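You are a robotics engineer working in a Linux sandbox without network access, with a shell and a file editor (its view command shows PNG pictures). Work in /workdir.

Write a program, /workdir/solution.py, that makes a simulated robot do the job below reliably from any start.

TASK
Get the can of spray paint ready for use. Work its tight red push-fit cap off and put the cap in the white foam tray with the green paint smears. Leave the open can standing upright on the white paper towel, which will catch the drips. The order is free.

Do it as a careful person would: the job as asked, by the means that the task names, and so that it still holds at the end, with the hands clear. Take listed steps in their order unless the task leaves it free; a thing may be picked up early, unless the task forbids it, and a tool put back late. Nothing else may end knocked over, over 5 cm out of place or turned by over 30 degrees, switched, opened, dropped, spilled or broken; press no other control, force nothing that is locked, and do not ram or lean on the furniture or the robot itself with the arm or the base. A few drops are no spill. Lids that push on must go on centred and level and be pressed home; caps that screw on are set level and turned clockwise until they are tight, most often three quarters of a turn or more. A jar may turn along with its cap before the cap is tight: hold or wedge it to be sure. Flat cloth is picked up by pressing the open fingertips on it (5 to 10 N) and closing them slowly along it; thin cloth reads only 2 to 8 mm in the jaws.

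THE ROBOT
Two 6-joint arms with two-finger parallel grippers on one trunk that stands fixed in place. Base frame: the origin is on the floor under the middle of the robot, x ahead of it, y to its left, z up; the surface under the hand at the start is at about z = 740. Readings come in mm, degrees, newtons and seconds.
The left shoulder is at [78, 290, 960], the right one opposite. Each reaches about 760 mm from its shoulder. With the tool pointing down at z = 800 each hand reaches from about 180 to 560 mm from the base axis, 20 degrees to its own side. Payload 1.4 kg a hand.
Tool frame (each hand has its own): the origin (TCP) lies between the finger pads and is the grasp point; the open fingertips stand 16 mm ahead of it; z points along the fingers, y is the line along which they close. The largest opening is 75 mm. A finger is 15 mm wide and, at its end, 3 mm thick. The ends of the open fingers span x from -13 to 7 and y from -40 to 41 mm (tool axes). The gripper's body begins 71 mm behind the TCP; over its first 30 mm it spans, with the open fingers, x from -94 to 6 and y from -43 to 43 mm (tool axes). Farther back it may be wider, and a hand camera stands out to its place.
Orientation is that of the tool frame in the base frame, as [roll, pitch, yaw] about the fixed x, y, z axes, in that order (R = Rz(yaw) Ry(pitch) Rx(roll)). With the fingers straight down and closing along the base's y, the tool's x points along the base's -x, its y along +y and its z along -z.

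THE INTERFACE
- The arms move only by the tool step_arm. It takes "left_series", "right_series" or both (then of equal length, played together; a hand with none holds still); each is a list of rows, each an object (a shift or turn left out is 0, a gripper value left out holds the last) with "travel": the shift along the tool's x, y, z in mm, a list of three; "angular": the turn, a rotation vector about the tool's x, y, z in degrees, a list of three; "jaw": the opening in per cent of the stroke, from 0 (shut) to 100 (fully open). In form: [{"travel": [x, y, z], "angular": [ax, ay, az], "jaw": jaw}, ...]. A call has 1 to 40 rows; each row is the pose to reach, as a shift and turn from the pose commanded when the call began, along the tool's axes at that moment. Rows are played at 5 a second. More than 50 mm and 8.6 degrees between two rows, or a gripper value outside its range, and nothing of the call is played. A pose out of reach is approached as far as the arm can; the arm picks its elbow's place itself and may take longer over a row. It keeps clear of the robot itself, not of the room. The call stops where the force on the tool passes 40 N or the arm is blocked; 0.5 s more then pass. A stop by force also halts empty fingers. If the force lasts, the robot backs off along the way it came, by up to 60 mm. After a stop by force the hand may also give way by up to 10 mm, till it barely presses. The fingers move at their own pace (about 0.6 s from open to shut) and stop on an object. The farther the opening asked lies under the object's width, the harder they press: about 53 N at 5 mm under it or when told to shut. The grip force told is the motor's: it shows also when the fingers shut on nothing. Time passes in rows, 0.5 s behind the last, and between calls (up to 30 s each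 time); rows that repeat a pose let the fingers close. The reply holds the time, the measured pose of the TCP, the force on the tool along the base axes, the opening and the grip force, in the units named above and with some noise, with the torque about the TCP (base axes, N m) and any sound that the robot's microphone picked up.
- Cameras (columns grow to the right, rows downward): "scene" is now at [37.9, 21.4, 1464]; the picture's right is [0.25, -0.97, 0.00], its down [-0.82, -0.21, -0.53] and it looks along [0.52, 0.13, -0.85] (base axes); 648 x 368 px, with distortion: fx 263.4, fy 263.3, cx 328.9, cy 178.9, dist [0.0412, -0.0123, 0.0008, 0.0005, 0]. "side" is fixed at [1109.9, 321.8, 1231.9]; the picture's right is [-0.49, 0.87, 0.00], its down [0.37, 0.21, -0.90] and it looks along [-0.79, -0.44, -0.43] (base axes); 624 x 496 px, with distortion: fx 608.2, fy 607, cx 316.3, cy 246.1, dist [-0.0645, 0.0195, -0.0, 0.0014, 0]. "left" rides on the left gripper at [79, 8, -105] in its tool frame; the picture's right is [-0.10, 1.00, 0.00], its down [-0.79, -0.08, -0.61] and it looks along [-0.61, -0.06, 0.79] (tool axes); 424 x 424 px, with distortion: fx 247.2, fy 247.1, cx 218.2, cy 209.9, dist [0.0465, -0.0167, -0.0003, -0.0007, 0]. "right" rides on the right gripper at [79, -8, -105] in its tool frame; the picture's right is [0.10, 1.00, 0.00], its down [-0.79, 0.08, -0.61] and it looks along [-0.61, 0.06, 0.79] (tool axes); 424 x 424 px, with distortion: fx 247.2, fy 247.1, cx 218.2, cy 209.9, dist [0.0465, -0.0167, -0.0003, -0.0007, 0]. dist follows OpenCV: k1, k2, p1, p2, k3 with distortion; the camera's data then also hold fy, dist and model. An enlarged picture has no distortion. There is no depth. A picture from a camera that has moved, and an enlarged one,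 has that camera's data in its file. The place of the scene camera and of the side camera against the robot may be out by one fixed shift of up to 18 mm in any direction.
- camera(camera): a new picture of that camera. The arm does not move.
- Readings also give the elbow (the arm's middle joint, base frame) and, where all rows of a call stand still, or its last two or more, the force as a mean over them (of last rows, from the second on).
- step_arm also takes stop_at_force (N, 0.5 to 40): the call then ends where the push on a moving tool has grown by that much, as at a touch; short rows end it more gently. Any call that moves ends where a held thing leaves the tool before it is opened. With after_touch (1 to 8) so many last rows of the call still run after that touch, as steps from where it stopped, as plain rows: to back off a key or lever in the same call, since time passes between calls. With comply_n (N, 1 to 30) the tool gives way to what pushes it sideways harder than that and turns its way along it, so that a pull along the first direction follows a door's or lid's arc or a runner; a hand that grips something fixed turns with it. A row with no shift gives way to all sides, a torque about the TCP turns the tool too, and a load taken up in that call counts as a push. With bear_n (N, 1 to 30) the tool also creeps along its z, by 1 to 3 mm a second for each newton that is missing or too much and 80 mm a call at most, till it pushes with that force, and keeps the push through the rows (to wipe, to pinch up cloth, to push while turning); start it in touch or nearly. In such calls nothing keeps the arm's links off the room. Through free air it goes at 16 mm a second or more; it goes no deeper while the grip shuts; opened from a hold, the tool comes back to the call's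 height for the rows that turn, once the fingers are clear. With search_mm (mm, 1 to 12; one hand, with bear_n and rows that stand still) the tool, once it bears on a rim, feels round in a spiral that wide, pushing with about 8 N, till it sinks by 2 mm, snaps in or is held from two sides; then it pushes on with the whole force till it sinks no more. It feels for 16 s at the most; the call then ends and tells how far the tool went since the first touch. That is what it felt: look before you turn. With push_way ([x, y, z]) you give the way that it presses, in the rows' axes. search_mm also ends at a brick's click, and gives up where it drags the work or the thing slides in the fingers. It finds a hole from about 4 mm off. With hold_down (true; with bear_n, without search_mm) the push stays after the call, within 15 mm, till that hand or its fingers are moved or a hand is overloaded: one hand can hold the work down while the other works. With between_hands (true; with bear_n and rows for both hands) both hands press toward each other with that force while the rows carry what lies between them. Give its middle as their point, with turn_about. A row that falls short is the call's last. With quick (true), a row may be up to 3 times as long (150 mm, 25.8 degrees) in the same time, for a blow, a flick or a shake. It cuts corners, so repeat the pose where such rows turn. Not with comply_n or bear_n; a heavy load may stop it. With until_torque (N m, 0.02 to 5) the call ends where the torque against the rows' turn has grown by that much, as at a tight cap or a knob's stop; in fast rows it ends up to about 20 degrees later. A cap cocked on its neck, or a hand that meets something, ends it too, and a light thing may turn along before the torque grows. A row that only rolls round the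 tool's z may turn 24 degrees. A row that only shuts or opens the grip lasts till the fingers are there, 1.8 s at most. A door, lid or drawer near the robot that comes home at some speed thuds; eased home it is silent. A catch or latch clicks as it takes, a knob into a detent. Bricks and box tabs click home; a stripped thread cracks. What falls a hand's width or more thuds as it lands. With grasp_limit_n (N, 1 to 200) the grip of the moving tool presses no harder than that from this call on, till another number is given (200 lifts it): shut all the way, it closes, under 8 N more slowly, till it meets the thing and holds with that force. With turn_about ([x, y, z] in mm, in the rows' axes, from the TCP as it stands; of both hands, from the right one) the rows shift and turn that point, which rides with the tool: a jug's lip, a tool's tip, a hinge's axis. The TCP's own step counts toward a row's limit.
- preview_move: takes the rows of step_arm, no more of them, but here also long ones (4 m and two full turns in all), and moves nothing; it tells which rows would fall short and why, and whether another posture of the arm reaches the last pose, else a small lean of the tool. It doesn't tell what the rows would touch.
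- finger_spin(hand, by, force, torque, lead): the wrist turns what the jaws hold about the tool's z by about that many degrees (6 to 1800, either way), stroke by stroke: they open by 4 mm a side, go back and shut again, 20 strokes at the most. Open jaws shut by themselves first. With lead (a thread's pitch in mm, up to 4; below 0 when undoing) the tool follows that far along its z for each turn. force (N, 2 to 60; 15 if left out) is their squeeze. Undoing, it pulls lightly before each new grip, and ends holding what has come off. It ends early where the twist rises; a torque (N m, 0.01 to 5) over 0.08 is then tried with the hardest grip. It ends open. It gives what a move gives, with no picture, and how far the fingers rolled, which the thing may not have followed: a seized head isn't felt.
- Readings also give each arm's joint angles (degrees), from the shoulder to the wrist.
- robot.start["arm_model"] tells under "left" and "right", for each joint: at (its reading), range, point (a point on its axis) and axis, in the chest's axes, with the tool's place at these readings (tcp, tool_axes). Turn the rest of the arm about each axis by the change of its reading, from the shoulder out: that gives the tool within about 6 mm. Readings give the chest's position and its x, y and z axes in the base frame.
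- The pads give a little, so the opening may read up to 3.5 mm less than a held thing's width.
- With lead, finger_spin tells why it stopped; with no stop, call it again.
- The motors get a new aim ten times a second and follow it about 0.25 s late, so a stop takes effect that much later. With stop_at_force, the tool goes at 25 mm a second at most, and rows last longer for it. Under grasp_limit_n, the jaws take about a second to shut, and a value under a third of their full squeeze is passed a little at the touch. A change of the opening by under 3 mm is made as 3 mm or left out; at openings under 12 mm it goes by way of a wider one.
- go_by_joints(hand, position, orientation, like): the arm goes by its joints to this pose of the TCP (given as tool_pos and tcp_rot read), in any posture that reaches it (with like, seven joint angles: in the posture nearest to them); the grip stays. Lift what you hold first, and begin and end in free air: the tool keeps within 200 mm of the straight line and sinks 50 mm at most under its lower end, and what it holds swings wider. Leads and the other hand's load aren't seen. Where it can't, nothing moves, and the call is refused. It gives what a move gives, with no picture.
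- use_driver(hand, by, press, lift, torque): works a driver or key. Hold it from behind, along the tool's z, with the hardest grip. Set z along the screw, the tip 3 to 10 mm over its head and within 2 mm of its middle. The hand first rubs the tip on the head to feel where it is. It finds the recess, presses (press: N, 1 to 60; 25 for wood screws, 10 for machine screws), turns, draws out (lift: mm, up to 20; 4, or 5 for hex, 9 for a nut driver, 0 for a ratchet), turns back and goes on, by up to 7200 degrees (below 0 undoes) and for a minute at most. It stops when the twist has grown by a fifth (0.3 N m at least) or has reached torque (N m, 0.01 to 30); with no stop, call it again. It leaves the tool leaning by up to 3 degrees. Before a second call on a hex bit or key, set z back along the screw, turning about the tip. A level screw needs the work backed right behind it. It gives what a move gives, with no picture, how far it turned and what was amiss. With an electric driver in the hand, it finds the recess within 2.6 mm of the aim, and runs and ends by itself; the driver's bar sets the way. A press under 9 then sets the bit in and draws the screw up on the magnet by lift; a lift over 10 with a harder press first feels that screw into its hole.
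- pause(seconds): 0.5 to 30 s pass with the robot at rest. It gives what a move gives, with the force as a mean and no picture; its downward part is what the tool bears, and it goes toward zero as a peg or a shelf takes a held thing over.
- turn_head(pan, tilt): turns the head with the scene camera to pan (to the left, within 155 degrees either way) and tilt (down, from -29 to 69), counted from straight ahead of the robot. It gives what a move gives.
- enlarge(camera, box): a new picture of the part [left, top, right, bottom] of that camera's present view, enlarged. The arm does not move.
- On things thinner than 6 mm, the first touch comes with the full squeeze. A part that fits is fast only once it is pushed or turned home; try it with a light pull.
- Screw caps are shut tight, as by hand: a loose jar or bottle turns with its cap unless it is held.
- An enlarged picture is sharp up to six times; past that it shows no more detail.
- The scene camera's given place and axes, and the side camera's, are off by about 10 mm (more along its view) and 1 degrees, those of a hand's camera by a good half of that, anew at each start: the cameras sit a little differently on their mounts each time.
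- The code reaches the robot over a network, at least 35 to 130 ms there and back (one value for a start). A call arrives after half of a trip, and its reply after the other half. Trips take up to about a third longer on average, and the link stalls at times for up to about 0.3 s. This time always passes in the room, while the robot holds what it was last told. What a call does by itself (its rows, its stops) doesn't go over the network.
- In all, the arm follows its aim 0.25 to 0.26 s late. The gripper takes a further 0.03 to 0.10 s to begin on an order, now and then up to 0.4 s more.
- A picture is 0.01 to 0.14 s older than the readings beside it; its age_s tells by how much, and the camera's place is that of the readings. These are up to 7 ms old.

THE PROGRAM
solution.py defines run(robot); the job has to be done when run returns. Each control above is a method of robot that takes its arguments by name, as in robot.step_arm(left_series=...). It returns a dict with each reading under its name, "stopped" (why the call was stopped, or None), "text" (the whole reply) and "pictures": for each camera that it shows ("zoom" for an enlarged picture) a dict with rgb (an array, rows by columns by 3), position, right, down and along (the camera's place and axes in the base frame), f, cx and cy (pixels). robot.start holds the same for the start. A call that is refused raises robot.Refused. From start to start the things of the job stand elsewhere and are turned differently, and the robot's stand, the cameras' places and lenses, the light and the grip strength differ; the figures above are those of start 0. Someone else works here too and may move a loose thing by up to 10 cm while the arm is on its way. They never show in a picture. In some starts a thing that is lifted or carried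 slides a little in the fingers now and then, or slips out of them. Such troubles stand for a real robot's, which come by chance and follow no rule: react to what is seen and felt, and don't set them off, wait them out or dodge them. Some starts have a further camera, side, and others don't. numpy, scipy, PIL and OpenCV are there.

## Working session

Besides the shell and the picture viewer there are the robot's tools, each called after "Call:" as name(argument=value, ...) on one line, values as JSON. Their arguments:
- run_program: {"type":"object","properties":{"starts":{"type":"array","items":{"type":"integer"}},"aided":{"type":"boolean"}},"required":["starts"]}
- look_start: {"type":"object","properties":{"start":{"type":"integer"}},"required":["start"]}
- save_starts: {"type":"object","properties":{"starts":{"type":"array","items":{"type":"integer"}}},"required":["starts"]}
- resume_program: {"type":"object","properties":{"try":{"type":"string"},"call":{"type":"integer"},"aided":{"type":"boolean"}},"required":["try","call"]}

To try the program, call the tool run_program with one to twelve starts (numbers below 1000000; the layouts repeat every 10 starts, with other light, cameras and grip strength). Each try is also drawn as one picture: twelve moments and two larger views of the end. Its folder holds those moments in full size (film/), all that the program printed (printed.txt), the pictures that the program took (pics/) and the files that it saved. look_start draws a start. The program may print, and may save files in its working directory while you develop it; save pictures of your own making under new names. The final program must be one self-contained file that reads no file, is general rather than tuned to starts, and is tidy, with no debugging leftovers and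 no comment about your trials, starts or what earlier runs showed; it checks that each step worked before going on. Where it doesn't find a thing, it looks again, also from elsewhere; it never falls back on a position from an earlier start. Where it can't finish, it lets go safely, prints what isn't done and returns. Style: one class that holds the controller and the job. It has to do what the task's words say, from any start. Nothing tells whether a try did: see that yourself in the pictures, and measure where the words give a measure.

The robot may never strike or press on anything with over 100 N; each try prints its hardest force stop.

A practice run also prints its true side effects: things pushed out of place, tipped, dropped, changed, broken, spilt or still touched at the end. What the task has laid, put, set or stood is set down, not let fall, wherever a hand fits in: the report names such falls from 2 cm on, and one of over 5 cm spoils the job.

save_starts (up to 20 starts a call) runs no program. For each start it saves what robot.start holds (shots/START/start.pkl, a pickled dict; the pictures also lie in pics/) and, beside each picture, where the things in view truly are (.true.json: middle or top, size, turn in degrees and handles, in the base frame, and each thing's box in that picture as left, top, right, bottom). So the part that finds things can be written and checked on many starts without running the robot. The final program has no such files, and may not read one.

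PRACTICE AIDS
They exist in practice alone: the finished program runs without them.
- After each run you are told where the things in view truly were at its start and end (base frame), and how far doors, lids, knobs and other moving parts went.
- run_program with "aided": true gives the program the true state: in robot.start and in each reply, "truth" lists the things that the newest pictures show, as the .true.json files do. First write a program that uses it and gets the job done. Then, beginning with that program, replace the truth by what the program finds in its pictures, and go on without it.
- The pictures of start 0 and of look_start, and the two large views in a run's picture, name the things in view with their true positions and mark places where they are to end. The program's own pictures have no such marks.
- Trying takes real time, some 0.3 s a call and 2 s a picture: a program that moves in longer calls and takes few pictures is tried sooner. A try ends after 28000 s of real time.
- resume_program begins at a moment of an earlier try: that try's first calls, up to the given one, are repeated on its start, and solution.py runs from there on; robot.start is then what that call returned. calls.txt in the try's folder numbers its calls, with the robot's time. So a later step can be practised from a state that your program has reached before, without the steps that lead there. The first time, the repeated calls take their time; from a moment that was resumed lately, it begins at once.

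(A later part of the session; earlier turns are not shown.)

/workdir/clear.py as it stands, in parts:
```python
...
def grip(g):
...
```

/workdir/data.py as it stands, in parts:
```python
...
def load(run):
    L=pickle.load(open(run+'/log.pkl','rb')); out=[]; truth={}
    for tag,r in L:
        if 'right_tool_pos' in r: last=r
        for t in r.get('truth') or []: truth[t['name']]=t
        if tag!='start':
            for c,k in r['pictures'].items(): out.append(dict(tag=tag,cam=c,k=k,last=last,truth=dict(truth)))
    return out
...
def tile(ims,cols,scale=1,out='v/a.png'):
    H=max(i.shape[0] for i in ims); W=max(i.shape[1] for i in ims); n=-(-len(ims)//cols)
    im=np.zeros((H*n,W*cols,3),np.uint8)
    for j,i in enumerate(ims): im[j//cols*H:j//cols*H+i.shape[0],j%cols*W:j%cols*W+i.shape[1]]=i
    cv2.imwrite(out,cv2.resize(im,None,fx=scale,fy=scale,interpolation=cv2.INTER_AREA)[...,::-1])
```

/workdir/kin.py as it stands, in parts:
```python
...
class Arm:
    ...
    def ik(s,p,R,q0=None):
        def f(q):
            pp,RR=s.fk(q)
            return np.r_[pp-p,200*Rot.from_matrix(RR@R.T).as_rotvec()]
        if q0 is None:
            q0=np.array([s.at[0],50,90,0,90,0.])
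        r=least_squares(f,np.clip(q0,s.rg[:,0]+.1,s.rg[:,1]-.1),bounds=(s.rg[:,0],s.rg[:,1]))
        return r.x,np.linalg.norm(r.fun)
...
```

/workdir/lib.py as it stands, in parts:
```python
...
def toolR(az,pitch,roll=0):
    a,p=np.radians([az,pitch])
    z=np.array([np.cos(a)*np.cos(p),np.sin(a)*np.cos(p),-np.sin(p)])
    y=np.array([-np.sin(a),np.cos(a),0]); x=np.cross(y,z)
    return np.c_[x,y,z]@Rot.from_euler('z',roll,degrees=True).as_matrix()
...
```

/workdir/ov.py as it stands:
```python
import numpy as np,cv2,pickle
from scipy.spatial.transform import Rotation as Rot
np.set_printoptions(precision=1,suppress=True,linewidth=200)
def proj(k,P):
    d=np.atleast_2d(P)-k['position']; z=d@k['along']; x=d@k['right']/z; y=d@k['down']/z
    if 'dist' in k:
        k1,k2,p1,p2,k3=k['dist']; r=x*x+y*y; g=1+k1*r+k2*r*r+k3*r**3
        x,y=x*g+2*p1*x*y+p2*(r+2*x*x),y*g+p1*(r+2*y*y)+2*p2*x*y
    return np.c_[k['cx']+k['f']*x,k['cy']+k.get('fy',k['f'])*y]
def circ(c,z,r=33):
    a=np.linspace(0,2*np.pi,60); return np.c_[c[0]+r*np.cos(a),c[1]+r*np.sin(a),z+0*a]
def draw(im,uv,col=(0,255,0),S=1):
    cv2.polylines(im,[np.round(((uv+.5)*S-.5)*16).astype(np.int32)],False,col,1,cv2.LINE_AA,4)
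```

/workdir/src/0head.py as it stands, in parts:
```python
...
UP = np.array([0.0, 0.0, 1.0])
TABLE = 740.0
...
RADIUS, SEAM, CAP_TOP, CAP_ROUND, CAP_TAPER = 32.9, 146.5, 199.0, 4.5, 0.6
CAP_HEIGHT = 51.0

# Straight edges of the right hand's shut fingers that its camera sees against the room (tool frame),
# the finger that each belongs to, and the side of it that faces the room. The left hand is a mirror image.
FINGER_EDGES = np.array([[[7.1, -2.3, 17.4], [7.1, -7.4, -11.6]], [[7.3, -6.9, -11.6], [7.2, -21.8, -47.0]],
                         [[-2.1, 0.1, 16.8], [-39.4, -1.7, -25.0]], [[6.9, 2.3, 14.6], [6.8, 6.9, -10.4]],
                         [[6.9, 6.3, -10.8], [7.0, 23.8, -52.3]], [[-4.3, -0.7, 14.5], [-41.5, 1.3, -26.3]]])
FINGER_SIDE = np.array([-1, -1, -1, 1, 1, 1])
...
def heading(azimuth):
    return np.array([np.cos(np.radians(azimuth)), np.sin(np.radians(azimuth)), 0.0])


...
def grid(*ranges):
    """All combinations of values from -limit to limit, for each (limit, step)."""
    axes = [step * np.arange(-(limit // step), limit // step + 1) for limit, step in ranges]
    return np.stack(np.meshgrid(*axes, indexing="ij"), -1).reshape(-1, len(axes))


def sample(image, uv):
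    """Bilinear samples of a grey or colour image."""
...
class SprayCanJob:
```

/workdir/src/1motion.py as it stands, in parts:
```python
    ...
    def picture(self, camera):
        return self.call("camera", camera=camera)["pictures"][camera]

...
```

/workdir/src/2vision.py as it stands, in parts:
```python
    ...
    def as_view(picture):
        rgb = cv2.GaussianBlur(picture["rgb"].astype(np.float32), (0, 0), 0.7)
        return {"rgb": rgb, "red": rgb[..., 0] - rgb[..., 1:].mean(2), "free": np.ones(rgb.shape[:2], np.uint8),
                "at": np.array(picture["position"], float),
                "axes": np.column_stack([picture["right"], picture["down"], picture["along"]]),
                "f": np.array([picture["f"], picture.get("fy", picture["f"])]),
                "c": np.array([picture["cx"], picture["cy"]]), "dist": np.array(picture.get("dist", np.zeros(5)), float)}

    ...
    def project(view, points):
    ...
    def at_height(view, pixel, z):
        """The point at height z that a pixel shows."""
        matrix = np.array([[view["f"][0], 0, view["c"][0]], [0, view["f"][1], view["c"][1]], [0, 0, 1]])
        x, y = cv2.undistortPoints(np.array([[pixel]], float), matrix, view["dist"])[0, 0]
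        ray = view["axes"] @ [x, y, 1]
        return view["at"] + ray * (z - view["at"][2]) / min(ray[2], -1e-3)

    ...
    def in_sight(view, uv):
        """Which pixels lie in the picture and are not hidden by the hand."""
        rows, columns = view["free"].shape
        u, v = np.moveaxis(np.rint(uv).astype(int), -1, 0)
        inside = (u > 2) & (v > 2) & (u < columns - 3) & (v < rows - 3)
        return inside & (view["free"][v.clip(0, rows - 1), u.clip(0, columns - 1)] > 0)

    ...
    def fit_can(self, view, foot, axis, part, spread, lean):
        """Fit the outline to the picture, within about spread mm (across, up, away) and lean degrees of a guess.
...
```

```bash
cd /workdir; cat mont.py data.py; P=runs/004_start2/pics; python3 mont.py 3 0.9 $P/019_zoom.png $P/031_zoom.png $P/033_zoom.png $P/036_zoom.png $P/047_zoom.png $P/058_zoom.png; tail -32 runs/004_start2/dev.txt | cut -c1-260
```

```text
import sys
from PIL import Image
def mont(files,out,cols=2,scale=1.0):
    ims=[Image.open(f).convert('RGB') for f in files]
    ims=[i.resize((int(i.width*scale),int(i.height*scale)),Image.LANCZOS) for i in ims]
    rows=[ims[i:i+cols] for i in range(0,len(ims),cols)]
    W=max(sum(i.width for i in r) for r in rows); H=sum(max(i.height for i in r) for r in rows)
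    im=Image.new('RGB',(W,H)); y=0
    for r in rows:
        x=0
        for i in r: im.paste(i,(x,y)); x+=i.width
        y+=max(i.height for i in r)
    im.save(out)
if __name__=='__main__':
    mont(sys.argv[3:],'v/a.png',int(sys.argv[1]),float(sys.argv[2]))
import pickle,glob,numpy as np,cv2
from scipy.spatial.transform import Rotation as Rot
def load(run):
    L=pickle.load(open(run+'/log.pkl','rb')); out=[]; truth={}
    for tag,r in L:
        if 'right_tool_pos' in r: last=r
        for t in r.get('truth') or []: truth[t['name']]=t
        if tag!='start':
            for c,k in r['pictures'].items(): out.append(dict(tag=tag,cam=c,k=k,last=last,truth=dict(truth)))
    return out
def pose(r,h): return np.array(r[h+'_tool_pos']),Rot.from_euler('xyz',r[h+'_tcp_rot'],degrees=True).as_matrix()
def tile(ims,cols,scale=1,out='v/a.png'):
    H=max(i.shape[0] for i in ims); W=max(i.shape[1] for i in ims); n=-(-len(ims)//cols)
    im=np.zeros((H*n,W*cols,3),np.uint8)
    for j,i in enumerate(ims): im[j//cols*H:j//cols*H+i.shape[0],j%cols*W:j%cols*W+i.shape[1]]=i
    cv2.imwrite(out,cv2.resize(im,None,fx=scale,fy=scale,interpolation=cv2.INTER_AREA)[...,::-1])
19 appr t 27.5 | L [512.  128.7 944.9] [179.  65.  91.] F[-5.  0. -0.] T[0.1 0.  0. ] g75.0/0 | R [510.4  12.  850.7] [-156.   84.  -71.] F[-2. -1.  2.] T[-0.1  0.   0. ] g65.0/57 
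   fit [517.8   6.4 915.5] [-0.8 -0. ] 0.98 in tool [-26.    1.1 123.2]
21 appr t 29.9 | L [516.5  85.1 929.4] [177.  66.  88.] F[3. 2. 1.] T[-0.1  0.1 -0. ] g75.0/0 | R [510.4  12.  850.6] [-156.   84.  -71.] F[-2. -1.  2.] T[-0.1  0.1 -0.1] g65.0/57 
   fit [517.6   4.6 917.7] [-0.9  0.3] 0.95 in tool [-21.7  -1.   78.4]
23 appr t 32.3 | L [515.9  53.2 917.9] [177.  66.  90.] F[-5.  2.  2.] T[-0. -0.  0.] g75.0/0 | R [510.5  12.  850.6] [-156.   84.  -71.] F[-2. -2.  2.] T[-0.1  0.  -0.1] g65.0/57 
   fit [517.2   3.8 919.4] [-0.9  0.7] 0.9 in tool [-21.9  -0.3  44.4]
25 in t 35.0 | L [514.1   7.7 915.4] [179.  65.  91.] F[-3.  1.  0.] T[-0.  0. -0.] g75.0/0 | R [510.5  12.  850.6] [-156.   84.  -71.] F[-3. -1.  1.] T[-0.1  0.  -0.1] g65.0/57 
   left over [-4.4  3.   0.2]
    truth [('spray can', [518.0, 10.0, 830.0], 0, -175.0), ('lid', [518.0, 10.0, 913.0], 0, -175.0)]
    truth [('spray can', [518.0, 10.0, 830.0], 0, -175.0), ('lid', [518.0, 10.0, 913.0], 0, -175.0)]
30 grip t 36.6 | L [514.9   7.7 915.5] [180.  65.  92.] F[-6.  3. -0.] T[-0.1 -0.1 -0.1] g65.0/57 | R [510.4  12.  850.6] [-156.   84.  -71.] F[-2. -2.  3.] T[0.1 0.1 0.1] g65.0/57  left_mean force:[-6.3, 2.71, 0.29] right_mean force:[-2.68, -1.62, 2.0]
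    truth [('spray can', [518.0, 10.0, 830.0], 0, -175.0), ('lid', [518.0, 10.0, 913.0], 0, -175.0)]
33 pull t 38.1 | L [514.5   7.6 916.1] [180.  65.  92.] F[-4.  1. -1.] T[-0.2 -0.1 -0.1] g65.0/57 | R [509.7  11.7 850.6] [-158.   84.  -72.] F[-3. -2.  2.] T[0.2 0.  0. ] g65.0/56  left_mean force:[-3.55, 1.54, -2.31] right_mean force:[-2.79, -1.43, 1.76]
    truth [('spray can', [517.0, 10.0, 830.0], 0, -175.0), ('lid', [517.0, 10.0, 913.0], 0, -174.0)]
35 pull t 39.5 | L [513.8   8.7 916.5] [-179.   64.   93.] F[-6.  1. -5.] T[-0.3 -0.2 -0.1] g65.0/57 | R [509.3  12.7 850.7] [-160.   84.  -74.] F[-2. -2.  2.] T[0.1 0.1 0.1] g65.0/57  left_mean force:[-4.53, 1.6, -4.08] right_mean force:[-2.38, -1.73, 1.87]
    truth [('spray can', [516.0, 11.0, 830.0], 1, -174.0), ('lid', [517.0, 11.0, 914.0], 1, -174.0)]
37 pull t 40.9 | L [512.9  10.4 917.1] [-178.   64.   94.] F[-6.  0. -6.] T[-0.3 -0.2 -0.2] g65.0/57 | R [507.9  13.1 851.1] [-163.   84.  -77.] F[-3. -2.  2.] T[0.2 0.1 0.1] g65.0/57  left_mean force:[-6.04, 0.75, -5.99] right_mean force:[-2.59, -1.02, 1.96]
    truth [('spray can', [514.0, 12.0, 830.0], 1, -174.0), ('lid', [516.0, 12.0, 914.0], 1, -174.0)]
39 pull t 42.4 | L [512.5  12.  918.3] [-178.   63.   94.] F[-6.  1. -6.] T[-0.2 -0.3 -0.2] g65.0/56 | R [506.8  14.  851.5] [-166.   84.  -80.] F[-3. -1.  3.] T[0.2 0.2 0.1] g65.0/57  left_mean force:[-7.5, 0.82, -7.05] right_mean force:[-2.72, -1.11, 1.76]
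    truth [('spray can', [513.0, 14.0, 831.0], 1, -174.0), ('lid', [514.0, 13.0, 915.0], 1, -174.0)]
41 pull t 43.8 | L [512.2  13.1 920.1] [-177.   62.   95.] F[-6.  0. -8.] T[-0.2 -0.4 -0.1] g65.0/57 | R [506.6  14.7 852.9] [-167.   85.  -80.] F[-2. -1.  1.] T[0.2 0.2 0.1] g65.0/57  left_mean force:[-7.79, 1.73, -8.14] right_mean force:[-1.74, -0.67, 2.01]
    truth [('spray can', [512.0, 15.0, 832.0], 2, -173.0), ('lid', [514.0, 14.0, 916.0], 2, -173.0)]
43 pull t 45.2 | L [515.7   8.8 948.5] [-180.   64.   93.] F[ 2. -0. -2.] T[ 0.1 -0.1  0.1] g64.6/55 | R [507.7  14.7 850.9] [-165.   84.  -79.] F[-1. -1.  1.] T[-0.1  0.1 -0. ] g65.0/57  left_mean force:[1.46, -0.48, -2.81] right_mean force:[-0.93, -0.36, 1.1
    truth [('spray can', [513.0, 15.0, 830.0], 1, -174.0), ('lid', [517.0, 9.0, 939.0], 3, -173.0)]
45 pull t 46.7 | L [515.6   9.1 953.8] [-179.   64.   93.] F[-0. -1. -2.] T[ 0.  -0.1  0. ] g64.6/55 | R [507.7  14.7 850.9] [-164.   84.  -78.] F[-1. -0.  2.] T[-0.1  0.1 -0.1] g65.0/57  left_mean force:[-1.42, -0.23, -3.37] right_mean force:[-1.21, -0.62, 1.
    truth [('spray can', [513.0, 15.0, 830.0], 1, -174.0), ('lid', [517.0, 9.0, 945.0], 3, -173.0)]
47 pull t 48.1 | L [516.5   8.  962.6] [-179.   64.   93.] F[ 1. -1. -2.] T[ 0.  -0.1  0.1] g64.6/55 | R [507.7  14.8 850.9] [-164.   84.  -78.] F[-1. -0.  2.] T[-0.1  0.1 -0. ] g65.0/57  left_mean force:[-0.81, -0.28, -2.41] right_mean force:[-1.02, -0.15, 1.
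    truth [('spray can', [513.0, 15.0, 830.0], 1, -174.0), ('lid', [518.0, 8.0, 953.0], 3, -173.0)]
49 pull t 49.5 | L [515.3   8.6 970.8] [-178.   64.   94.] F[ 0. -1. -2.] T[ 0.  -0.1  0.1] g64.6/55 | R [507.7  14.8 850.9] [-164.   84.  -78.] F[-1. -0.  1.] T[-0.1  0.1 -0. ] g65.0/57  left_mean force:[0.96, -0.85, -2.41] right_mean force:[-1.11, -0.62, 1.7
    truth [('spray can', [513.0, 15.0, 830.0], 1, -174.0), ('lid', [516.0, 8.0, 961.0], 3, -173.0)]
51 pull t 50.9 | L [515.4   8.7 979.7] [-179.   64.   93.] F[ 1. -0. -2.] T[ 0.1 -0.1  0.1] g64.6/55 | R [507.7  14.8 850.9] [-163.   84.  -77.] F[-0. -1.  2.] T[-0.   0.1 -0. ] g65.0/56  left_mean force:[0.11, -0.73, -2.59] right_mean force:[-0.54, -0.31, 1.3
    truth [('spray can', [513.0, 15.0, 830.0], 1, -174.0), ('lid', [517.0, 8.0, 970.0], 3, -173.0)]
```

View /workdir/v/a.png

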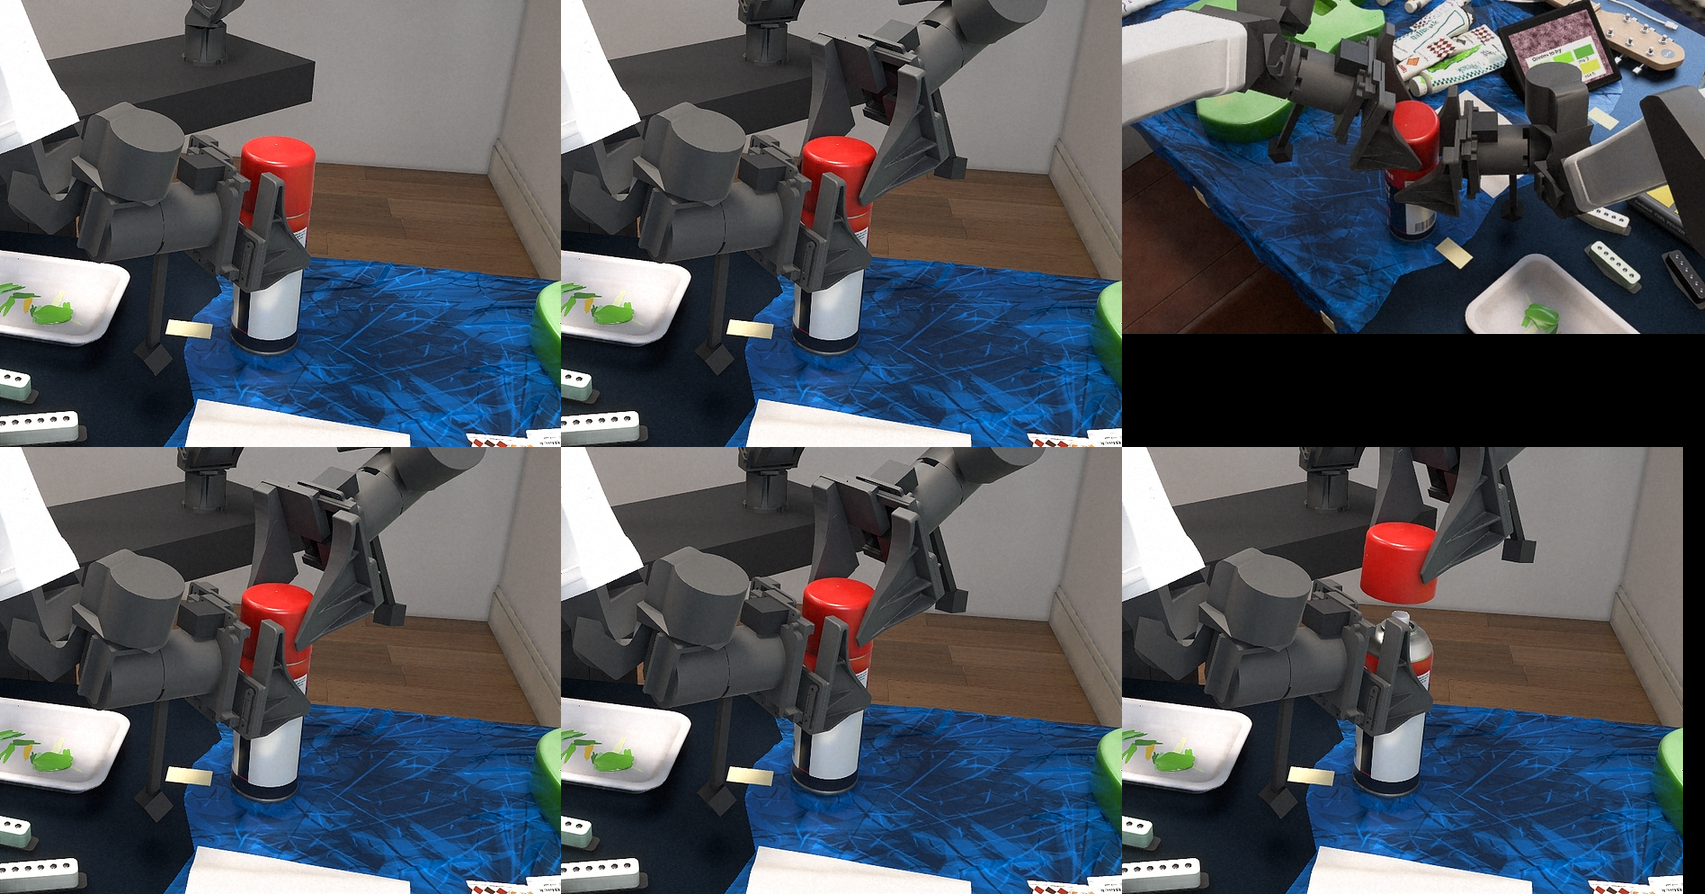

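```bash
cd /workdir; cat kin.py clear.py clear2.py; cat tv.py | head -60; nproc
```

```text
import numpy as np, pickle
from scipy.spatial.transform import Rotation as Rot
from scipy.optimize import least_squares
IDX=[0,1,3,4,5,6]
class Arm:
    def __init__(s,st,side):
        m=st['arm_model'][side]
        s.at=np.array(m['at'])[IDX]; s.ax=np.array(m['axis'])[IDX]; s.ax/=np.linalg.norm(s.ax,axis=1)[:,None]
        s.pt=np.array(m['point'])[IDX]+[0,0,960]; s.rg=np.array(m['range'])[IDX]
        s.tcp=np.array(m['tcp'])+[0,0,960]; s.R=Rot.from_matrix(np.array(m['tool_axes']).T).as_matrix()
    def fk(s,q,pts=False):
        R=np.eye(3); t=np.zeros(3); P=[]
        for i in range(6):
            P.append(R@s.pt[i]+t)
            Ri=Rot.from_rotvec(s.ax[i]*np.radians(q[i]-s.at[i])).as_matrix()
            t=R@(s.pt[i]-Ri@s.pt[i])+t; R=R@Ri
        if pts: return R@s.tcp+t,R@s.R,P
        return R@s.tcp+t,R@s.R
    def ik(s,p,R,q0=None):
        def f(q):
            pp,RR=s.fk(q)
            return np.r_[pp-p,200*Rot.from_matrix(RR@R.T).as_rotvec()]
        if q0 is None:
            q0=np.array([s.at[0],50,90,0,90,0.])
        r=least_squares(f,np.clip(q0,s.rg[:,0]+.1,s.rg[:,1]-.1),bounds=(s.rg[:,0],s.rg[:,1]))
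        return r.x,np.linalg.norm(r.fun)
def toolR(az,pitch,roll=0):
    a,p=np.radians([az,pitch])
    z=np.array([np.cos(a)*np.cos(p),np.sin(a)*np.cos(p),-np.sin(p)])
    y=np.array([-np.sin(a),np.cos(a),0]); x=np.cross(y,z)
    return np.c_[x,y,z]@Rot.from_euler('z',roll,degrees=True).as_matrix()
from kin import *
from scipy.spatial import cKDTree
rng=np.random.default_rng(0)
def hull(V,n=2500):
    V=np.array(V,float); i=rng.integers(len(V),size=(n,3)); w=rng.dirichlet([.6]*3,n); return (V[i]*w[...,None]).sum(1)
def box(x,y,z): return [(a,b,c) for a in x for b in y for c in z]
def grip(g):
    P=[]
    for s in(-1,1):
        P.append(hull([(7,s*g,16),(-5,s*g,16),(7,s*(g+3),16),(7,s*(g+7),-11),(-28,s*g,-11),(-28,s*(g+7),-11),(7,s*g,-11)],800))
        P.append(hull([(7,s*(g+7),-11),(-28,s*g,-11),(-28,s*(g+7),-11),(7,s*g,-11)]+box((7,-72),(s*g,s*(g+26)),(-52,))+box((7,-94),(s*g,s*(g+28)),(-66,))))
    P.append(hull(box((-94,9),(-48,48),(-62,-101))))
    P.append(hull(box((-80,-10),(-33,33),(-101,-240))))
    P.append(hull(box((66,92),(-21,21),(-92,-118)),500)); P.append(hull(box((79,),(-8,8),(-105,))+box((-10,),(-8,8),(-150,)),300))
    return np.vstack(P)
if __name__=='__main__':
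  for pr,H in((15,105),(10,105),(15,95)):
    A=cKDTree(grip(33)@toolR(0,pr).T+[0,0,H]); B=grip(37.5)
    print('holder pitch',pr,'H',H,' daz: 70 80 90 100 110 120 140')
    for pl in(20,35,45,55,65,80):
        print('  ',pl,[int(A.query(B@toolR(-d,pl).T+[0,0,178])[0].min()) for d in(70,80,90,100,110,120,140)])
  st=pickle.load(open('shots/0/start.pkl','rb')); np.set_printoptions(precision=0,suppress=True,linewidth=200)
  Rr,L=Arm(st,'right'),Arm(st,'left')
  for c in((516,10),(560,50),(540,110),(600,60)):
    print(c,'R',[(az,int(Rr.ik(np.array([*c,845]),toolR(az,12),np.array([30,50,90,0,90,0.]))[1])) for az in(40,50,60,70,80,90)])
    for pl in (35,45,55,65): print('   L',pl,[(az,int(max(L.ik(np.array([*c,z]),toolR(az,pl),np.array([30,50,90,0,90,0.]))[1] for z in(915,990)))) for az in(-20,-30,-40,-50,-60,-70)])
from clear import *
B=grip(37.5)
for pr,H in((15,105),(15,90),(8,105),(8,95),(0,110)):
    G=grip(33)@toolR(0,pr).T+[0,0,H]; A=cKDTree(G)
    print('holder pitch',pr,'H',H,'lowest',int(G[:,2].min()),' daz: 120 130 140 150 160 170 180')
    for pl in(5,20,35,50,65):
        print('  ',pl,[int(A.query(B@toolR(-d,pl).T+[0,0,178])[0].min()) for d in(120,130,140,150,160,170,180)])
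st=pickle.load(open('shots/0/start.pkl','rb')); np.set_printoptions(precision=0,suppress=True,linewidth=200)
Rr,L=Arm(st,'right'),Arm(st,'left')
def e(A,p,az,pl,back):
    R=toolR(az,pl); r=[A.ik(np.array(p)-b*R[:,2]+[0,0,u],R,np.array([20,50,90,0,90,0.])) for b,u in back]
    return az,int(max(x[1] for x in r))
for c in((480,30),(516,10),(560,50),(540,110),(600,60)):
    print(c,'R',[e(Rr,[*c,845],az,8,((0,0),(130,30))) for az in(50,60,70,80,90,100)],Rr.ik(np.array([*c,845]),toolR(80,8),np.array([20,50,90,0,90,0.]))[0])
    for pl in (20,35,50): print('   L',pl,[e(L,[*c,918],az,pl,((0,0),(0,70),(130,0))) for az in(-60,-70,-80,-90,-100,-110)],L.ik(np.array([*c,918]),toolR(-90,pl),np.array([20,50,90,0,90,0.]))[0])
import sys,time
from data import *
from ov import draw
src=open('src/0head.py').read()+open('src/2vision.py').read()
exec(src)
np.set_printoptions(precision=1,suppress=True,linewidth=200)
class T(SprayCanJob):
    def __init__(s): s.mount={'left':np.zeros(6),'right':np.zeros(6)}
    def gap(s,h): return s.now[h+'_finger_gap']
    def from_tool(s,h,P):
        p,R=pose(s.now,h); return p+np.array(P)@R.T
M,X=pickle.load(open('ba.pkl','rb'))
ims=[];RES=[]
for s in range(10):
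    D=load(f'runs/003_start{s}'); J=T()
    for i,(h,tag) in enumerate((('left','calL'),('right','calR'))):
        d=[d for d in D if d['tag']==tag][0]; J.now=d['last']; t=time.time()
        m,q=J.fit_mount(h,d['k']); J.mount[h]=m
        d=[d for d in D if d['tag']=='park'+tag[-1]][0]; J.now=d['last']
        m2,q2=J.fit_mount(h,d['k'])
        if len(sys.argv)>1: print(s,h,m-X[2*s+i],round(q,2),'park',m2-m,round(q2,2),round(time.time()-t,2))
    for d in D:
        if d['tag'] in('bodyR','capL','zcan'):
            J.now=d['last']; c=np.array(d['truth']['spray can']['centre']); c[2]=740; t=time.time()
            if d['tag']=='zcan': v=J.as_view(d['k']); f,a,q=J.fit_can(v,c,UP,'capped',(35,0,45),0)
            else: v=J.hand_view(d['cam'],d['k']); f,a,q=J.fit_can(v,c,UP,'capped',(45,45,30),8)
            az=np.arctan2(*(c-v['at'])[[1,0]]); Rz=Rot.from_euler('z',-az).as_matrix()
            print(s,d['tag'],'top',Rz@(f+170*a-c-170*UP),'tilt',np.degrees(Rz@a)[:2],round(q,2),round(time.time()-t,2))
            P,n,kd=J.outline_in(v,f,a,'capped'); uv=J.project(v,P); o=np.arange(-3,3.1,.25)
            of,st=J.peaks(J.edge_strength(v,uv+o[:,None,None]*n,n,kd,1.).T,o); ok=(st>15)&J.in_sight(v,uv)
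            if q>.8: RES+=[(d['tag'],z,k,e) for z,k,e in zip(((P-f)@a)[ok],kd[ok],(of*np.linalg.norm(P-v['at'],axis=1)/v['f'][0])[ok])]
            im=d['k']['rgb'].copy(); im[v['free']==0]//=2
            for u in J.project(v,J.outline_in(v,f,a,'capped')[0]): cv2.circle(im,tuple(np.rint(u*16).astype(int).tolist()),12,(0,255,0),-1,cv2.LINE_AA,4)
            if d['tag']!='zcan' and s in(1,4,8): ims.append(im[:330,70:370])
tile(ims,5,1)

for tag in('bodyR','capL','zcan'):
    R=np.array([r[1:] for r in RES if r[0]==tag]); e=[-1,2,20,50,80,110,131,147,160,175,190,195,197.5,200]
    print(tag,[(a,round(float(np.median(R[(R[:,0]>a)&(R[:,0]<=b)&(R[:,1]<2),2])),2)) for a,b in zip(e,e[1:])],np.median(R[R[:,1]==2,2]))
2
```

```bash
cd /workdir; cat > clear3.py <<'E'
from clear import *
B=grip(37.5)
for pr,H in((8,100),(12,100),(12,95),(15,92),(10,105)):
    G=grip(33)@toolR(0,pr).T+[0,0,H]; A=cKDTree(G)
    print('holder pitch',pr,'H',H,'lowest',int(G[:,2].min()),' daz: 150 160 170 180')
    for pl in(25,35,45,55):
        print('  ',pl,[int(A.query(B@toolR(-d,pl).T+[0,0,178])[0].min()) for d in(150,160,170,180)])
for pl in(25,35,40,45,50,55): print(pl,'lowest w/ cap on the table',int((grip(33)@toolR(0,pl).T+[0,0,30])[:,2].min()), (toolR(0,pl)@[79,0,-105]+[0,0,30]).round())
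st=pickle.load(open('shots/0/start.pkl','rb')); np.set_printoptions(precision=0,suppress=True,linewidth=200)
Rr,L=Arm(st,'right'),Arm(st,'left'); print(L.rg.T)
def e(A,p,az,pl,back):
    R=toolR(az,pl); f=toolR(az,0)[:,2]; r=[A.ik(np.array(p)-b*f+[0,0,u],R,np.array([20,50,90,0,90,0.])) for b,u in back]
    return az,int(max(x[1] for x in r))
for c in((450,60),(480,30),(480,80),(516,10),(520,60),(560,50),(560,0)):
    print(c,'R',[e(Rr,[*c,845],az,10,((0,0),(0,30))) for az in(70,80,90,100)],Rr.ik(np.array([*c,845]),toolR(85,10),np.array([20,50,90,0,90,0.]))[0])
    for pl in (35,45,55): print('   L',pl,[e(L,[*c,918],az,pl,((0,0),(0,90),(120,25))) for az in(-70,-80,-90,-100,-110)],L.ik(np.array([*c,918]),toolR(-90,pl),np.array([20,50,90,0,90,0.]))[0])
E
python3 clear3.py; python3 - <<'E'
import json
for s in(0,1,3,7):
    T=json.load(open(f'/workdir/shots/{s}/pics/000_scene.true.json'))
    T=T if isinstance(T,list) else T.get('things',T)
    print(s,[(t['name'],t.get('centre'),t.get('yaw')) for t in T if any(k in t['name'] for k in('pick','towel','tray','tablet','tube','test','tape'))])
E
```

```text
holder pitch 8 H 100 lowest 21  daz: 150 160 170 180
   25 [3, 3, 9, 14]
   35 [3, 4, 10, 15]
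   45 [2, 5, 10, 14]
   55 [2, 5, 9, 14]
holder pitch 12 H 100 lowest 29  daz: 150 160 170 180
   25 [1, 0, 4, 10]
   35 [1, 0, 5, 10]
   45 [0, 1, 4, 10]
   55 [0, 1, 4, 10]
holder pitch 12 H 95 lowest 24  daz: 150 160 170 180
   25 [1, 1, 6, 12]
   35 [1, 2, 7, 12]
   45 [1, 2, 7, 12]
   55 [1, 3, 7, 12]
holder pitch 15 H 92 lowest 26  daz: 150 160 170 180
   25 [0, 0, 4, 10]
   35 [0, 0, 4, 10]
   45 [0, 0, 4, 10]
   55 [0, 1, 4, 10]
holder pitch 10 H 105 lowest 30  daz: 150 160 170 180
   25 [0, 0, 4, 10]
   35 [1, 1, 5, 10]
   45 [0, 1, 5, 10]
   55 [0, 1, 5, 10]
25 lowest w/ cap on the table -14 [-129.    0.    3.]
35 lowest w/ cap on the table 7 [-131.    0.   26.]
40 lowest w/ cap on the table 14 [-131.    0.   37.]
45 lowest w/ cap on the table 13 [-130.    0.   48.]
50 lowest w/ cap on the table 13 [-128.    0.   60.]
55 lowest w/ cap on the table 12 [-125.    0.   71.]
[[-148.  -88.    2.  -88.    2. -118.]
 [ 173.  118.  175.   88.  178.  118.]]
(450, 60) R [(70, 0), (80, 0), (90, 0), (100, 0)] [ 29.  46. 112. -50.  35. -15.]
   L 35 [(-70, 0), (-80, 0), (-90, 0), (-100, 0), (-110, 24)] [ 18.  27.  95.  34.  39. -60.]
   L 45 [(-70, 0), (-80, 0), (-90, 0), (-100, 0), (-110, 14)] [ 21.  29.  87.  44.  49. -61.]
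   L 55 [(-70, 0), (-80, 0), (-90, 0), (-100, 0), (-110, 10)] [ 25.  32.  80.  52.  59. -61.]
(480, 30) R [(70, 0), (80, 0), (90, 0), (100, 0)] [ 23.  47. 107. -44.  30. -18.]
   L 35 [(-70, 0), (-80, 0), (-90, 0), (-100, 0), (-110, 27)] [ 21.  35.  83.  35.  40. -57.]
   L 45 [(-70, 0), (-80, 0), (-90, 0), (-100, 0), (-110, 21)] [ 24.  38.  74.  47.  50. -58.]
   L 55 [(-70, 0), (-80, 0), (-90, 0), (-100, 9), (-110, 22)] [ 27.  42.  64.  57.  59. -59.]
(480, 80) R [(70, 0), (80, 0), (90, 0), (100, 0)] [ 29.  51. 101. -44.  35. -14.]
   L 35 [(-70, 0), (-80, 0), (-90, 0), (-100, 9), (-110, 37)] [ 15.  33.  85.  42.  38. -66.]
   L 45 [(-70, 0), (-80, 0), (-90, 0), (-100, 2), (-110, 27)] [ 18.  35.  78.  50.  48. -66.]
   L 55 [(-70, 0), (-80, 0), (-90, 0), (-100, 6), (-110, 21)] [ 21.  37.  71.  58.  58. -65.]
(516, 10) R [(70, 0), (80, 0), (90, 0), (100, 0)] [ 19.  51.  99. -36.  26. -21.]
   L 35 [(-70, 0), (-80, 0), (-90, 0), (-100, 9), (-110, 37)] [ 21.  45.  67.  41.  40. -56.]
   L 45 [(-70, 0), (-80, 0), (-90, 4), (-100, 18), (-110, 34)] [ 24.  49.  54.  54.  50. -58.]
   L 55 [(-70, 1), (-80, 9), (-90, 18), (-100, 29), (-110, 40)] [ 27.  57.  37.  69.  59. -58.]
(520, 60) R [(70, 0), (80, 0), (90, 0), (100, 0)] [ 25.  55.  92. -37.  31. -17.]
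   L 35 [(-70, 0), (-80, 0), (-90, 0), (-100, 17), (-110, 46)] [ 16.  43.  68.  47.  38. -64.]
   L 45 [(-70, 0), (-80, 0), (-90, 0), (-100, 16), (-110, 40)] [ 18.  46.  59.  57.  48. -65.]
   L 55 [(-70, 0), (-80, 2), (-90, 12), (-100, 24), (-110, 37)] [ 21.  51.  47.  67.  58. -64.]
(560, 50) R [(70, 0), (80, 0), (90, 0), (100, 0)] [ 22.  60.  79. -28.  28. -19.]
   L 35 [(-70, 0), (-80, 0), (-90, 10), (-100, 31), (-110, 61)] [ 16.  57.  44.  58.  38. -64.]
   L 45 [(-70, 0), (-80, 8), (-90, 22), (-100, 37), (-110, 57)] [ 18.  67.  20.  76.  48. -65.]
   L 55 [(-70, 16), (-80, 24), (-90, 34), (-100, 45), (-110, 56)] [ 21.  69.  14.  81.  58. -64.]
(560, 0) R [(70, 0), (80, 0), (90, 0), (100, 0)] [ 17.  57.  85. -26.  24. -24.]
   L 35 [(-70, 0), (-80, 0), (-90, 13), (-100, 32), (-110, 57)] [ 21.  61.  37.  55.  40. -57.]
   L 45 [(-70, 4), (-80, 15), (-90, 28), (-100, 42), (-110, 58)] [ 23.  71.  14.  72.  50. -58.]
   L 55 [(-70, 25), (-80, 33), (-90, 42), (-100, 53), (-110, 64)] [ 26.  69.  14.  75.  59. -58.]
0 [('white foam tray', [387.0, -101.0, 751.0], -127.0), ('stained paper towel', [729.0, -88.0, 742.0], None), ('mint spare pickup', [511.0, -242.0, 749.0], -141.0), ('black spare pickup', [494.0, -330.0, 749.0], -159.0), ('cream spare pickup', [584.0, -239.0, 749.0], -118.0)]
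1 [('white foam tray', [305.0, -135.0, 751.0], 135.0), ('stained paper towel', [659.0, -88.0, 742.0], None), ('black spare pickup', [423.0, -330.0, 749.0], -159.0), ('mint spare pickup', [440.0, -242.0, 749.0], -141.0), ('cream spare pickup', [514.0, -239.0, 749.0], -118.0), ('coil tester', [560.0, -376.0, 758.0], -135.0), ('tester power button', [552.0, -421.0, 776.0], None), ('tablet', [798.0, -220.0, 780.0], -154.0)]
3 [('white foam tray', [330.0, -3.0, 751.0], -122.0), ('stained paper towel', [659.0, -17.0, 742.0], None), ('black spare pickup', [423.0, -259.0, 749.0], -159.0), ('mint spare pickup', [440.0, -171.0, 749.0], -141.0), ('tester power button', [552.0, -350.0, 776.0], None), ('coil tester', [560.0, -305.0, 758.0], -135.0), ('cream spare pickup', [514.0, -168.0, 749.0], -118.0)]
7 [('white foam tray', [387.0, -60.0, 751.0], 52.0), ('stained paper towel', [765.0, -52.0, 742.0], None), ('black spare pickup', [529.0, -294.0, 749.0], -159.0), ('mint spare pickup', [546.0, -206.0, 749.0], -141.0), ('cream spare pickup', [620.0, -204.0, 749.0], -118.0), ('coil tester', [666.0, -341.0, 758.0], -135.0)]
```

```bash
cd /workdir; cat > orth.py <<'E'
import sys
from data import *
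exec(open('src/0head.py').read()+open('src/2vision.py').read())
J=SprayCanJob.__new__(SprayCanJob)
ims=[]
tag=sys.argv[1]
for s in range(10):
    D=load(f'runs/003_start{s}'); d=[d for d in D if d['tag']==tag][0]
    v=J.as_view(d['k'])
    X,Y=np.meshgrid(np.arange(950,150,-2.),np.arange(400,-400,-2.),indexing='ij')
    uv=J.project(v,np.stack([X,Y,0*X+745],-1))
    im=sample(d['k']['rgb'].astype(np.float32),uv)*J.in_sight(v,uv)[...,None]
    ims.append(im.astype(np.uint8)); print(s,d['k']['rgb'].shape,round(d['k']['f']),d['k']['position'])
tile(ims,5,1)
E
python3 orth.py zall
```

```text
0 (372, 648, 3) 501 [ 5.2400e+01 -2.0000e-01  1.4769e+03]
1 (372, 648, 3) 501 [5.2300e+01 1.0000e-01 1.4767e+03]
2 (372, 648, 3) 501 [ 5.2200e+01 -2.0000e-01  1.4766e+03]
3 (372, 648, 3) 500 [5.2300e+01 1.0000e-01 1.4768e+03]
4 (372, 648, 3) 502 [  52.4   -0.  1476.9]
5 (372, 648, 3) 500 [ 5.2400e+01 -1.0000e-01  1.4769e+03]
6 (372, 648, 3) 501 [ 5.2300e+01 -2.0000e-01  1.4768e+03]
7 (372, 648, 3) 501 [5.2400e+01 1.0000e-01 1.4769e+03]
8 (372, 648, 3) 501 [5.2200e+01 2.0000e-01 1.4768e+03]
9 (372, 648, 3) 501 [  52.2   -0.  1476.7]
```

View /workdir/v/a.png

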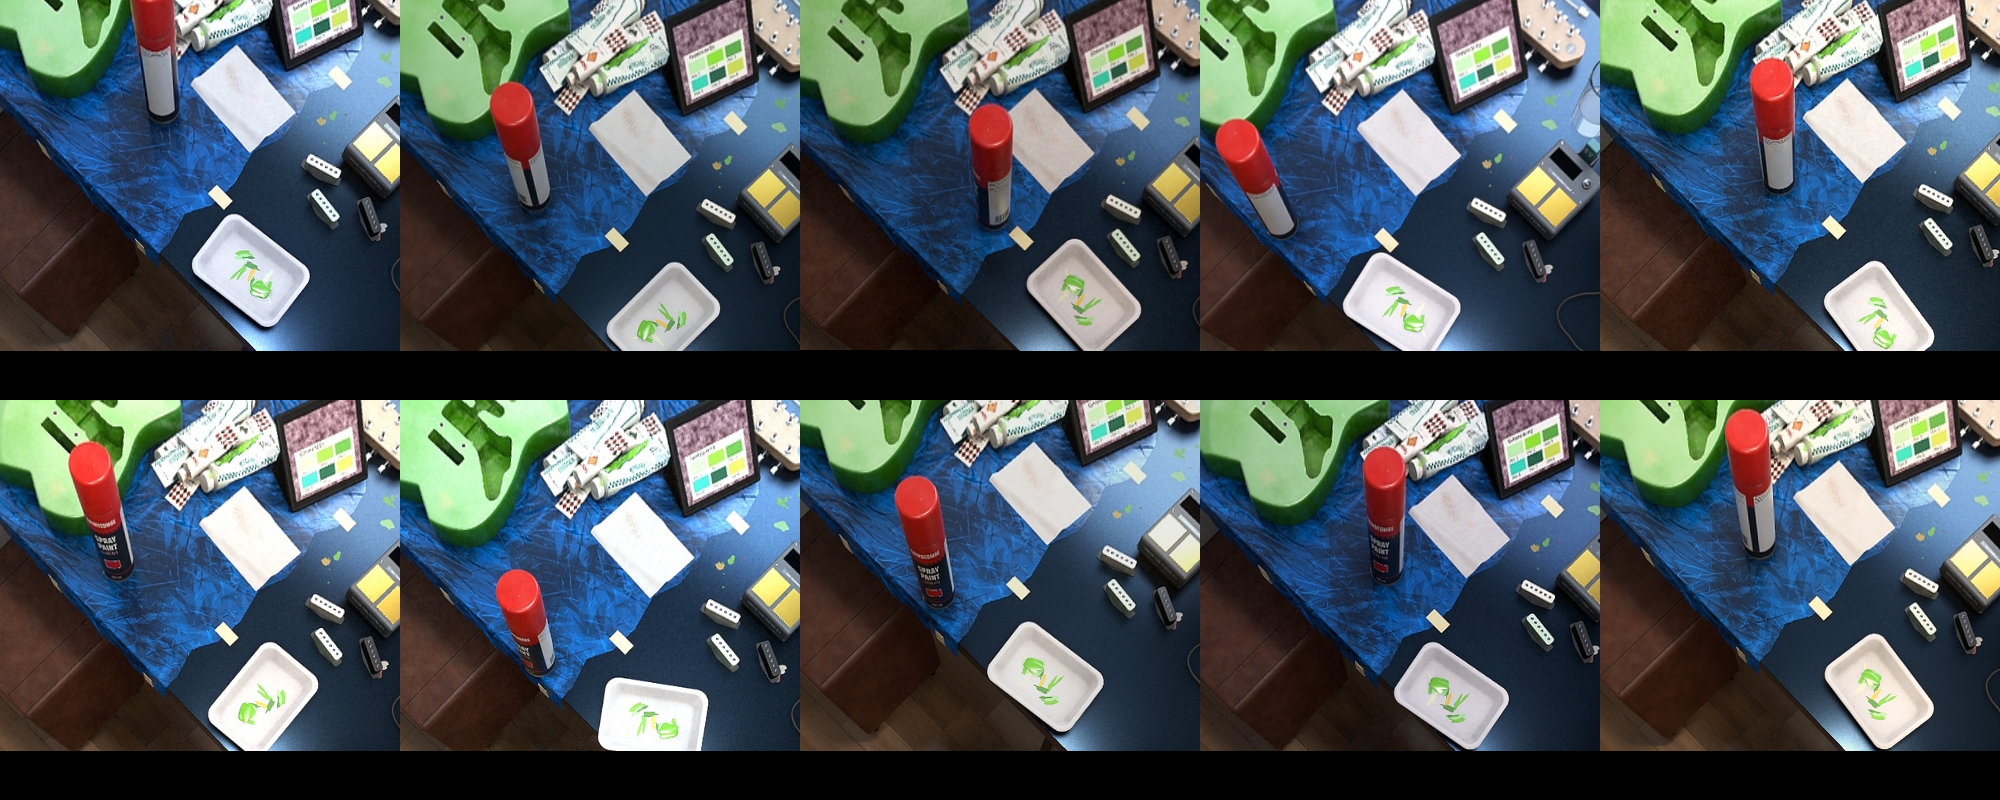

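```bash
cd /workdir; cat > src/3scene.py <<'E'
    # ---------------------------------------------------------------- the table in the scene camera

    def from_above(self, view, z):
        """The view redrawn on the grid of the table's map at height z, and which cells it shows."""
        uv = self.project(view, np.dstack([MAP, np.full(MAP.shape[:2], z)]))
        return sample(view["rgb"], uv), self.in_sight(view, uv)

    def find_white(self, view, kind):
        """The middle and the axes of the "tray" or the "towel": a white rectangle with or without green on it."""
        size, z = {"tray": (TRAY, TABLE + TRAY_RIM), "towel": (TOWEL, TABLE + 4)}[kind]
        rgb, seen = self.from_above(view, z)
        level = np.percentile(rgb.min(2)[seen], 97)
        white = np.clip((np.minimum(rgb[..., 0], rgb[..., 2]) / level - 0.3) / 0.3, 0, 1) * seen
        green = ((rgb[..., 1] > 1.25 * rgb[..., 2]) & (rgb[..., 1] > 1.08 * rgb[..., 0]) & seen).astype(np.float32)
        white = white.astype(np.float32)
        cells = grid((129, CELL), (129, CELL))
        best = 0, None, None

        def share(image, mask):
            return cv2.filter2D(image, -1, (mask / mask.sum()).reshape(int(len(mask) ** 0.5), -1).astype(np.float32))

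        for yaw in range(0, 180, 5):
            axes = np.array([heading(yaw), heading(yaw + 90)])
            beyond = (np.abs(cells @ axes[:, :2].T) - size / 2).max(1)
            score = share(white, (beyond < -3) & (beyond > -15)) - share(white, (beyond > 3) & (beyond < 15))
            smears = share(green, beyond < -25)
            if kind == "tray":
                score *= np.clip(smears / 0.03, 0, 1) * np.clip(1.6 * share(np.maximum(white, green), beyond < 0), 0, 1)
            else:
                score *= np.clip(1.2 - smears / 0.05, 0, 1) * np.clip(1.6 * share(white, beyond < 0), 0, 1)
            if score.max() > best[0]:
                weight = np.maximum(score - 0.92 * score.max(), 0)
                weight *= np.linalg.norm(MAP - MAP.reshape(-1, 2)[score.argmax()], axis=2) < 20
                best = score.max(), np.r_[np.tensordot(weight, MAP) / weight.sum(), TABLE], axes
        return best

    @staticmethod
    def red_patches(view):
        """Middles and sizes, in pixels, of the bright red patches of a picture."""
        rgb = view["rgb"]
        red = (rgb[..., 0] > 1.9 * rgb[..., 1:].max(2)) & (view["red"] > 45) & (view["free"] > 0)
        red = cv2.morphologyEx(red.astype(np.uint8), cv2.MORPH_CLOSE, np.ones((3, 3), np.uint8))
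        _, _, stats, middles = cv2.connectedComponentsWithStats(red)
        return sorted(zip(middles[1:], stats[1:, cv2.CC_STAT_AREA]), key=lambda patch: -patch[1])

E
python3 - <<'E'
import re
s=open('/workdir/src/0head.py').read()
if 'TRAY_RIM' not in s:
    s=s.replace('CAP_HEIGHT = 51.0\n','''CAP_HEIGHT = 51.0
TRAY, TRAY_RIM, TOWEL = np.array([192.0, 132.0]), 22.0, np.array([172.0, 122.0])

# The table's map: x and y of each cell.
CELL = 3.0
MAP = np.stack(np.meshgrid(np.arange(130, 1000, CELL), np.arange(-480, 480, CELL), indexing="ij"), -1)
''')
    open('/workdir/src/0head.py','w').write(s)
E
cat > ts.py <<'E'
import sys,time
from data import *
exec(''.join(open(f'src/{f}.py').read() for f in('0head','2vision','3scene')))
np.set_printoptions(precision=0,suppress=True,linewidth=200)
J=SprayCanJob.__new__(SprayCanJob)
for s in range(10):
    D=load(f'runs/003_start{s}'); d=[d for d in D if d['tag']=='wide'][0]; T=d['truth']
    v=J.as_view(d['k']); t=time.time(); out=[s]
    for k,n in(('tray','white foam tray'),('towel','stained paper towel')):
        q,c,a=J.find_white(v,k); out+=[k,round(float(q),2),(c-T[n]['centre'])[:2]]
    out.append(round(time.time()-t,2))
    c=np.array(T['spray can']['centre'])
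    for m,a in J.red_patches(v)[:4]:
        p=J.at_height(v,m,915); out+=[(p-c)[:2],int(a*(np.linalg.norm(p-v['at'])/v['f'][0])**2)]
    z=J.as_view([d for d in D if d['tag']=='zcan'][0]['k'])
    p=J.at_height(v,J.red_patches(v)[0][0],915); p[2]=740
    f,a,q=J.fit_can(z,p,UP,'capped',(20,30,35),0); f0=f+(z['at']-f)*(740-f[2])/(z['at'][2]-f[2])
    print(*out,'| fit',f-[*c[:2],740],round(q,2),(f0-c)[:2])
E
python3 ts.py
```

```text
0 tray 0.66 [17.  3.] towel 0.76 [27.  4.] 0.87 [19.  6.] 4968 [-392. -690.] 301 [-375. -653.] 53 [-401. -666.] 42 | fit [22.  5.  9.] 0.84 [30.  6.]
1 tray 0.68 [ 6. 12.] towel 0.93 [8. 9.] 0.86 [-1. 10.] 5031 [-284. -717.] 2359 [-289. -688.] 305 | fit [10. 12. -1.] 0.89 [ 9. 11.]
2 tray 0.67 [10. -2.] towel 0.76 [11.  1.] 0.88 [4. 5.] 4738 [-233. -633.] 3924 [-237. -599.] 396 | fit [9. 4. 5.] 0.87 [12.  4.]
3 tray 0.6 [6. 6.] towel 0.86 [9. 1.] 0.87 [-1.  5.] 5780 [-226. -801.] 3436 [-239. -765.] 95 [-225. -766.] 72 | fit [6. 6. 1.] 0.85 [7. 7.]
4 tray 0.7 [-4.  7.] towel 0.85 [-3. 15.] 0.9 [-11.  14.] 4721 [-300. -668.] 2625 [-305. -630.] 215 [-320. -640.] 25 | fit [-2. 14. -0.] 0.91 [-2. 14.]
5 tray 0.73 [17. -6.] towel 0.94 [ 17. -11.] 0.95 [  5. -15.] 5662 [-325. -781.] 3738 [-110.  -41.] 126 [-345. -756.] 9 | fit [ 28. -10.  -7.] 0.89 [ 23. -11.]
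6 tray 0.71 [ 2. -1.] towel 0.9 [4. 4.] 0.96 [-10.   2.] 5175 [-157. -736.] 3702 [-163. -700.] 141 | fit [-3.  3.  2.] 0.83 [-2.  3.]
7 tray 0.74 [  5. -27.] towel 0.85 [  1. -27.] 0.89 [ -8. -28.] 5374 [-205. -762.] 2974 [-379. -773.] 593 [-215. -725.] 177 | fit [  8. -25.  -1.] 0.92 [  7. -25.]
8 tray 0.78 [10.  3.] towel 0.91 [7. 5.] 0.9 [-5.  1.] 4763 [-301. -649.] 3081 [-304. -615.] 201 | fit [17.  2. -9.] 0.82 [10.  2.]
9 tray 0.79 [-5.  7.] towel 0.87 [-2.  1.] 0.92 [-6. -1.] 5180 [-340. -673.] 511 [-355. -646.] 220 [-377. -663.] 89 | fit [ 8.  1. -3.] 0.72 [6. 1.]
```

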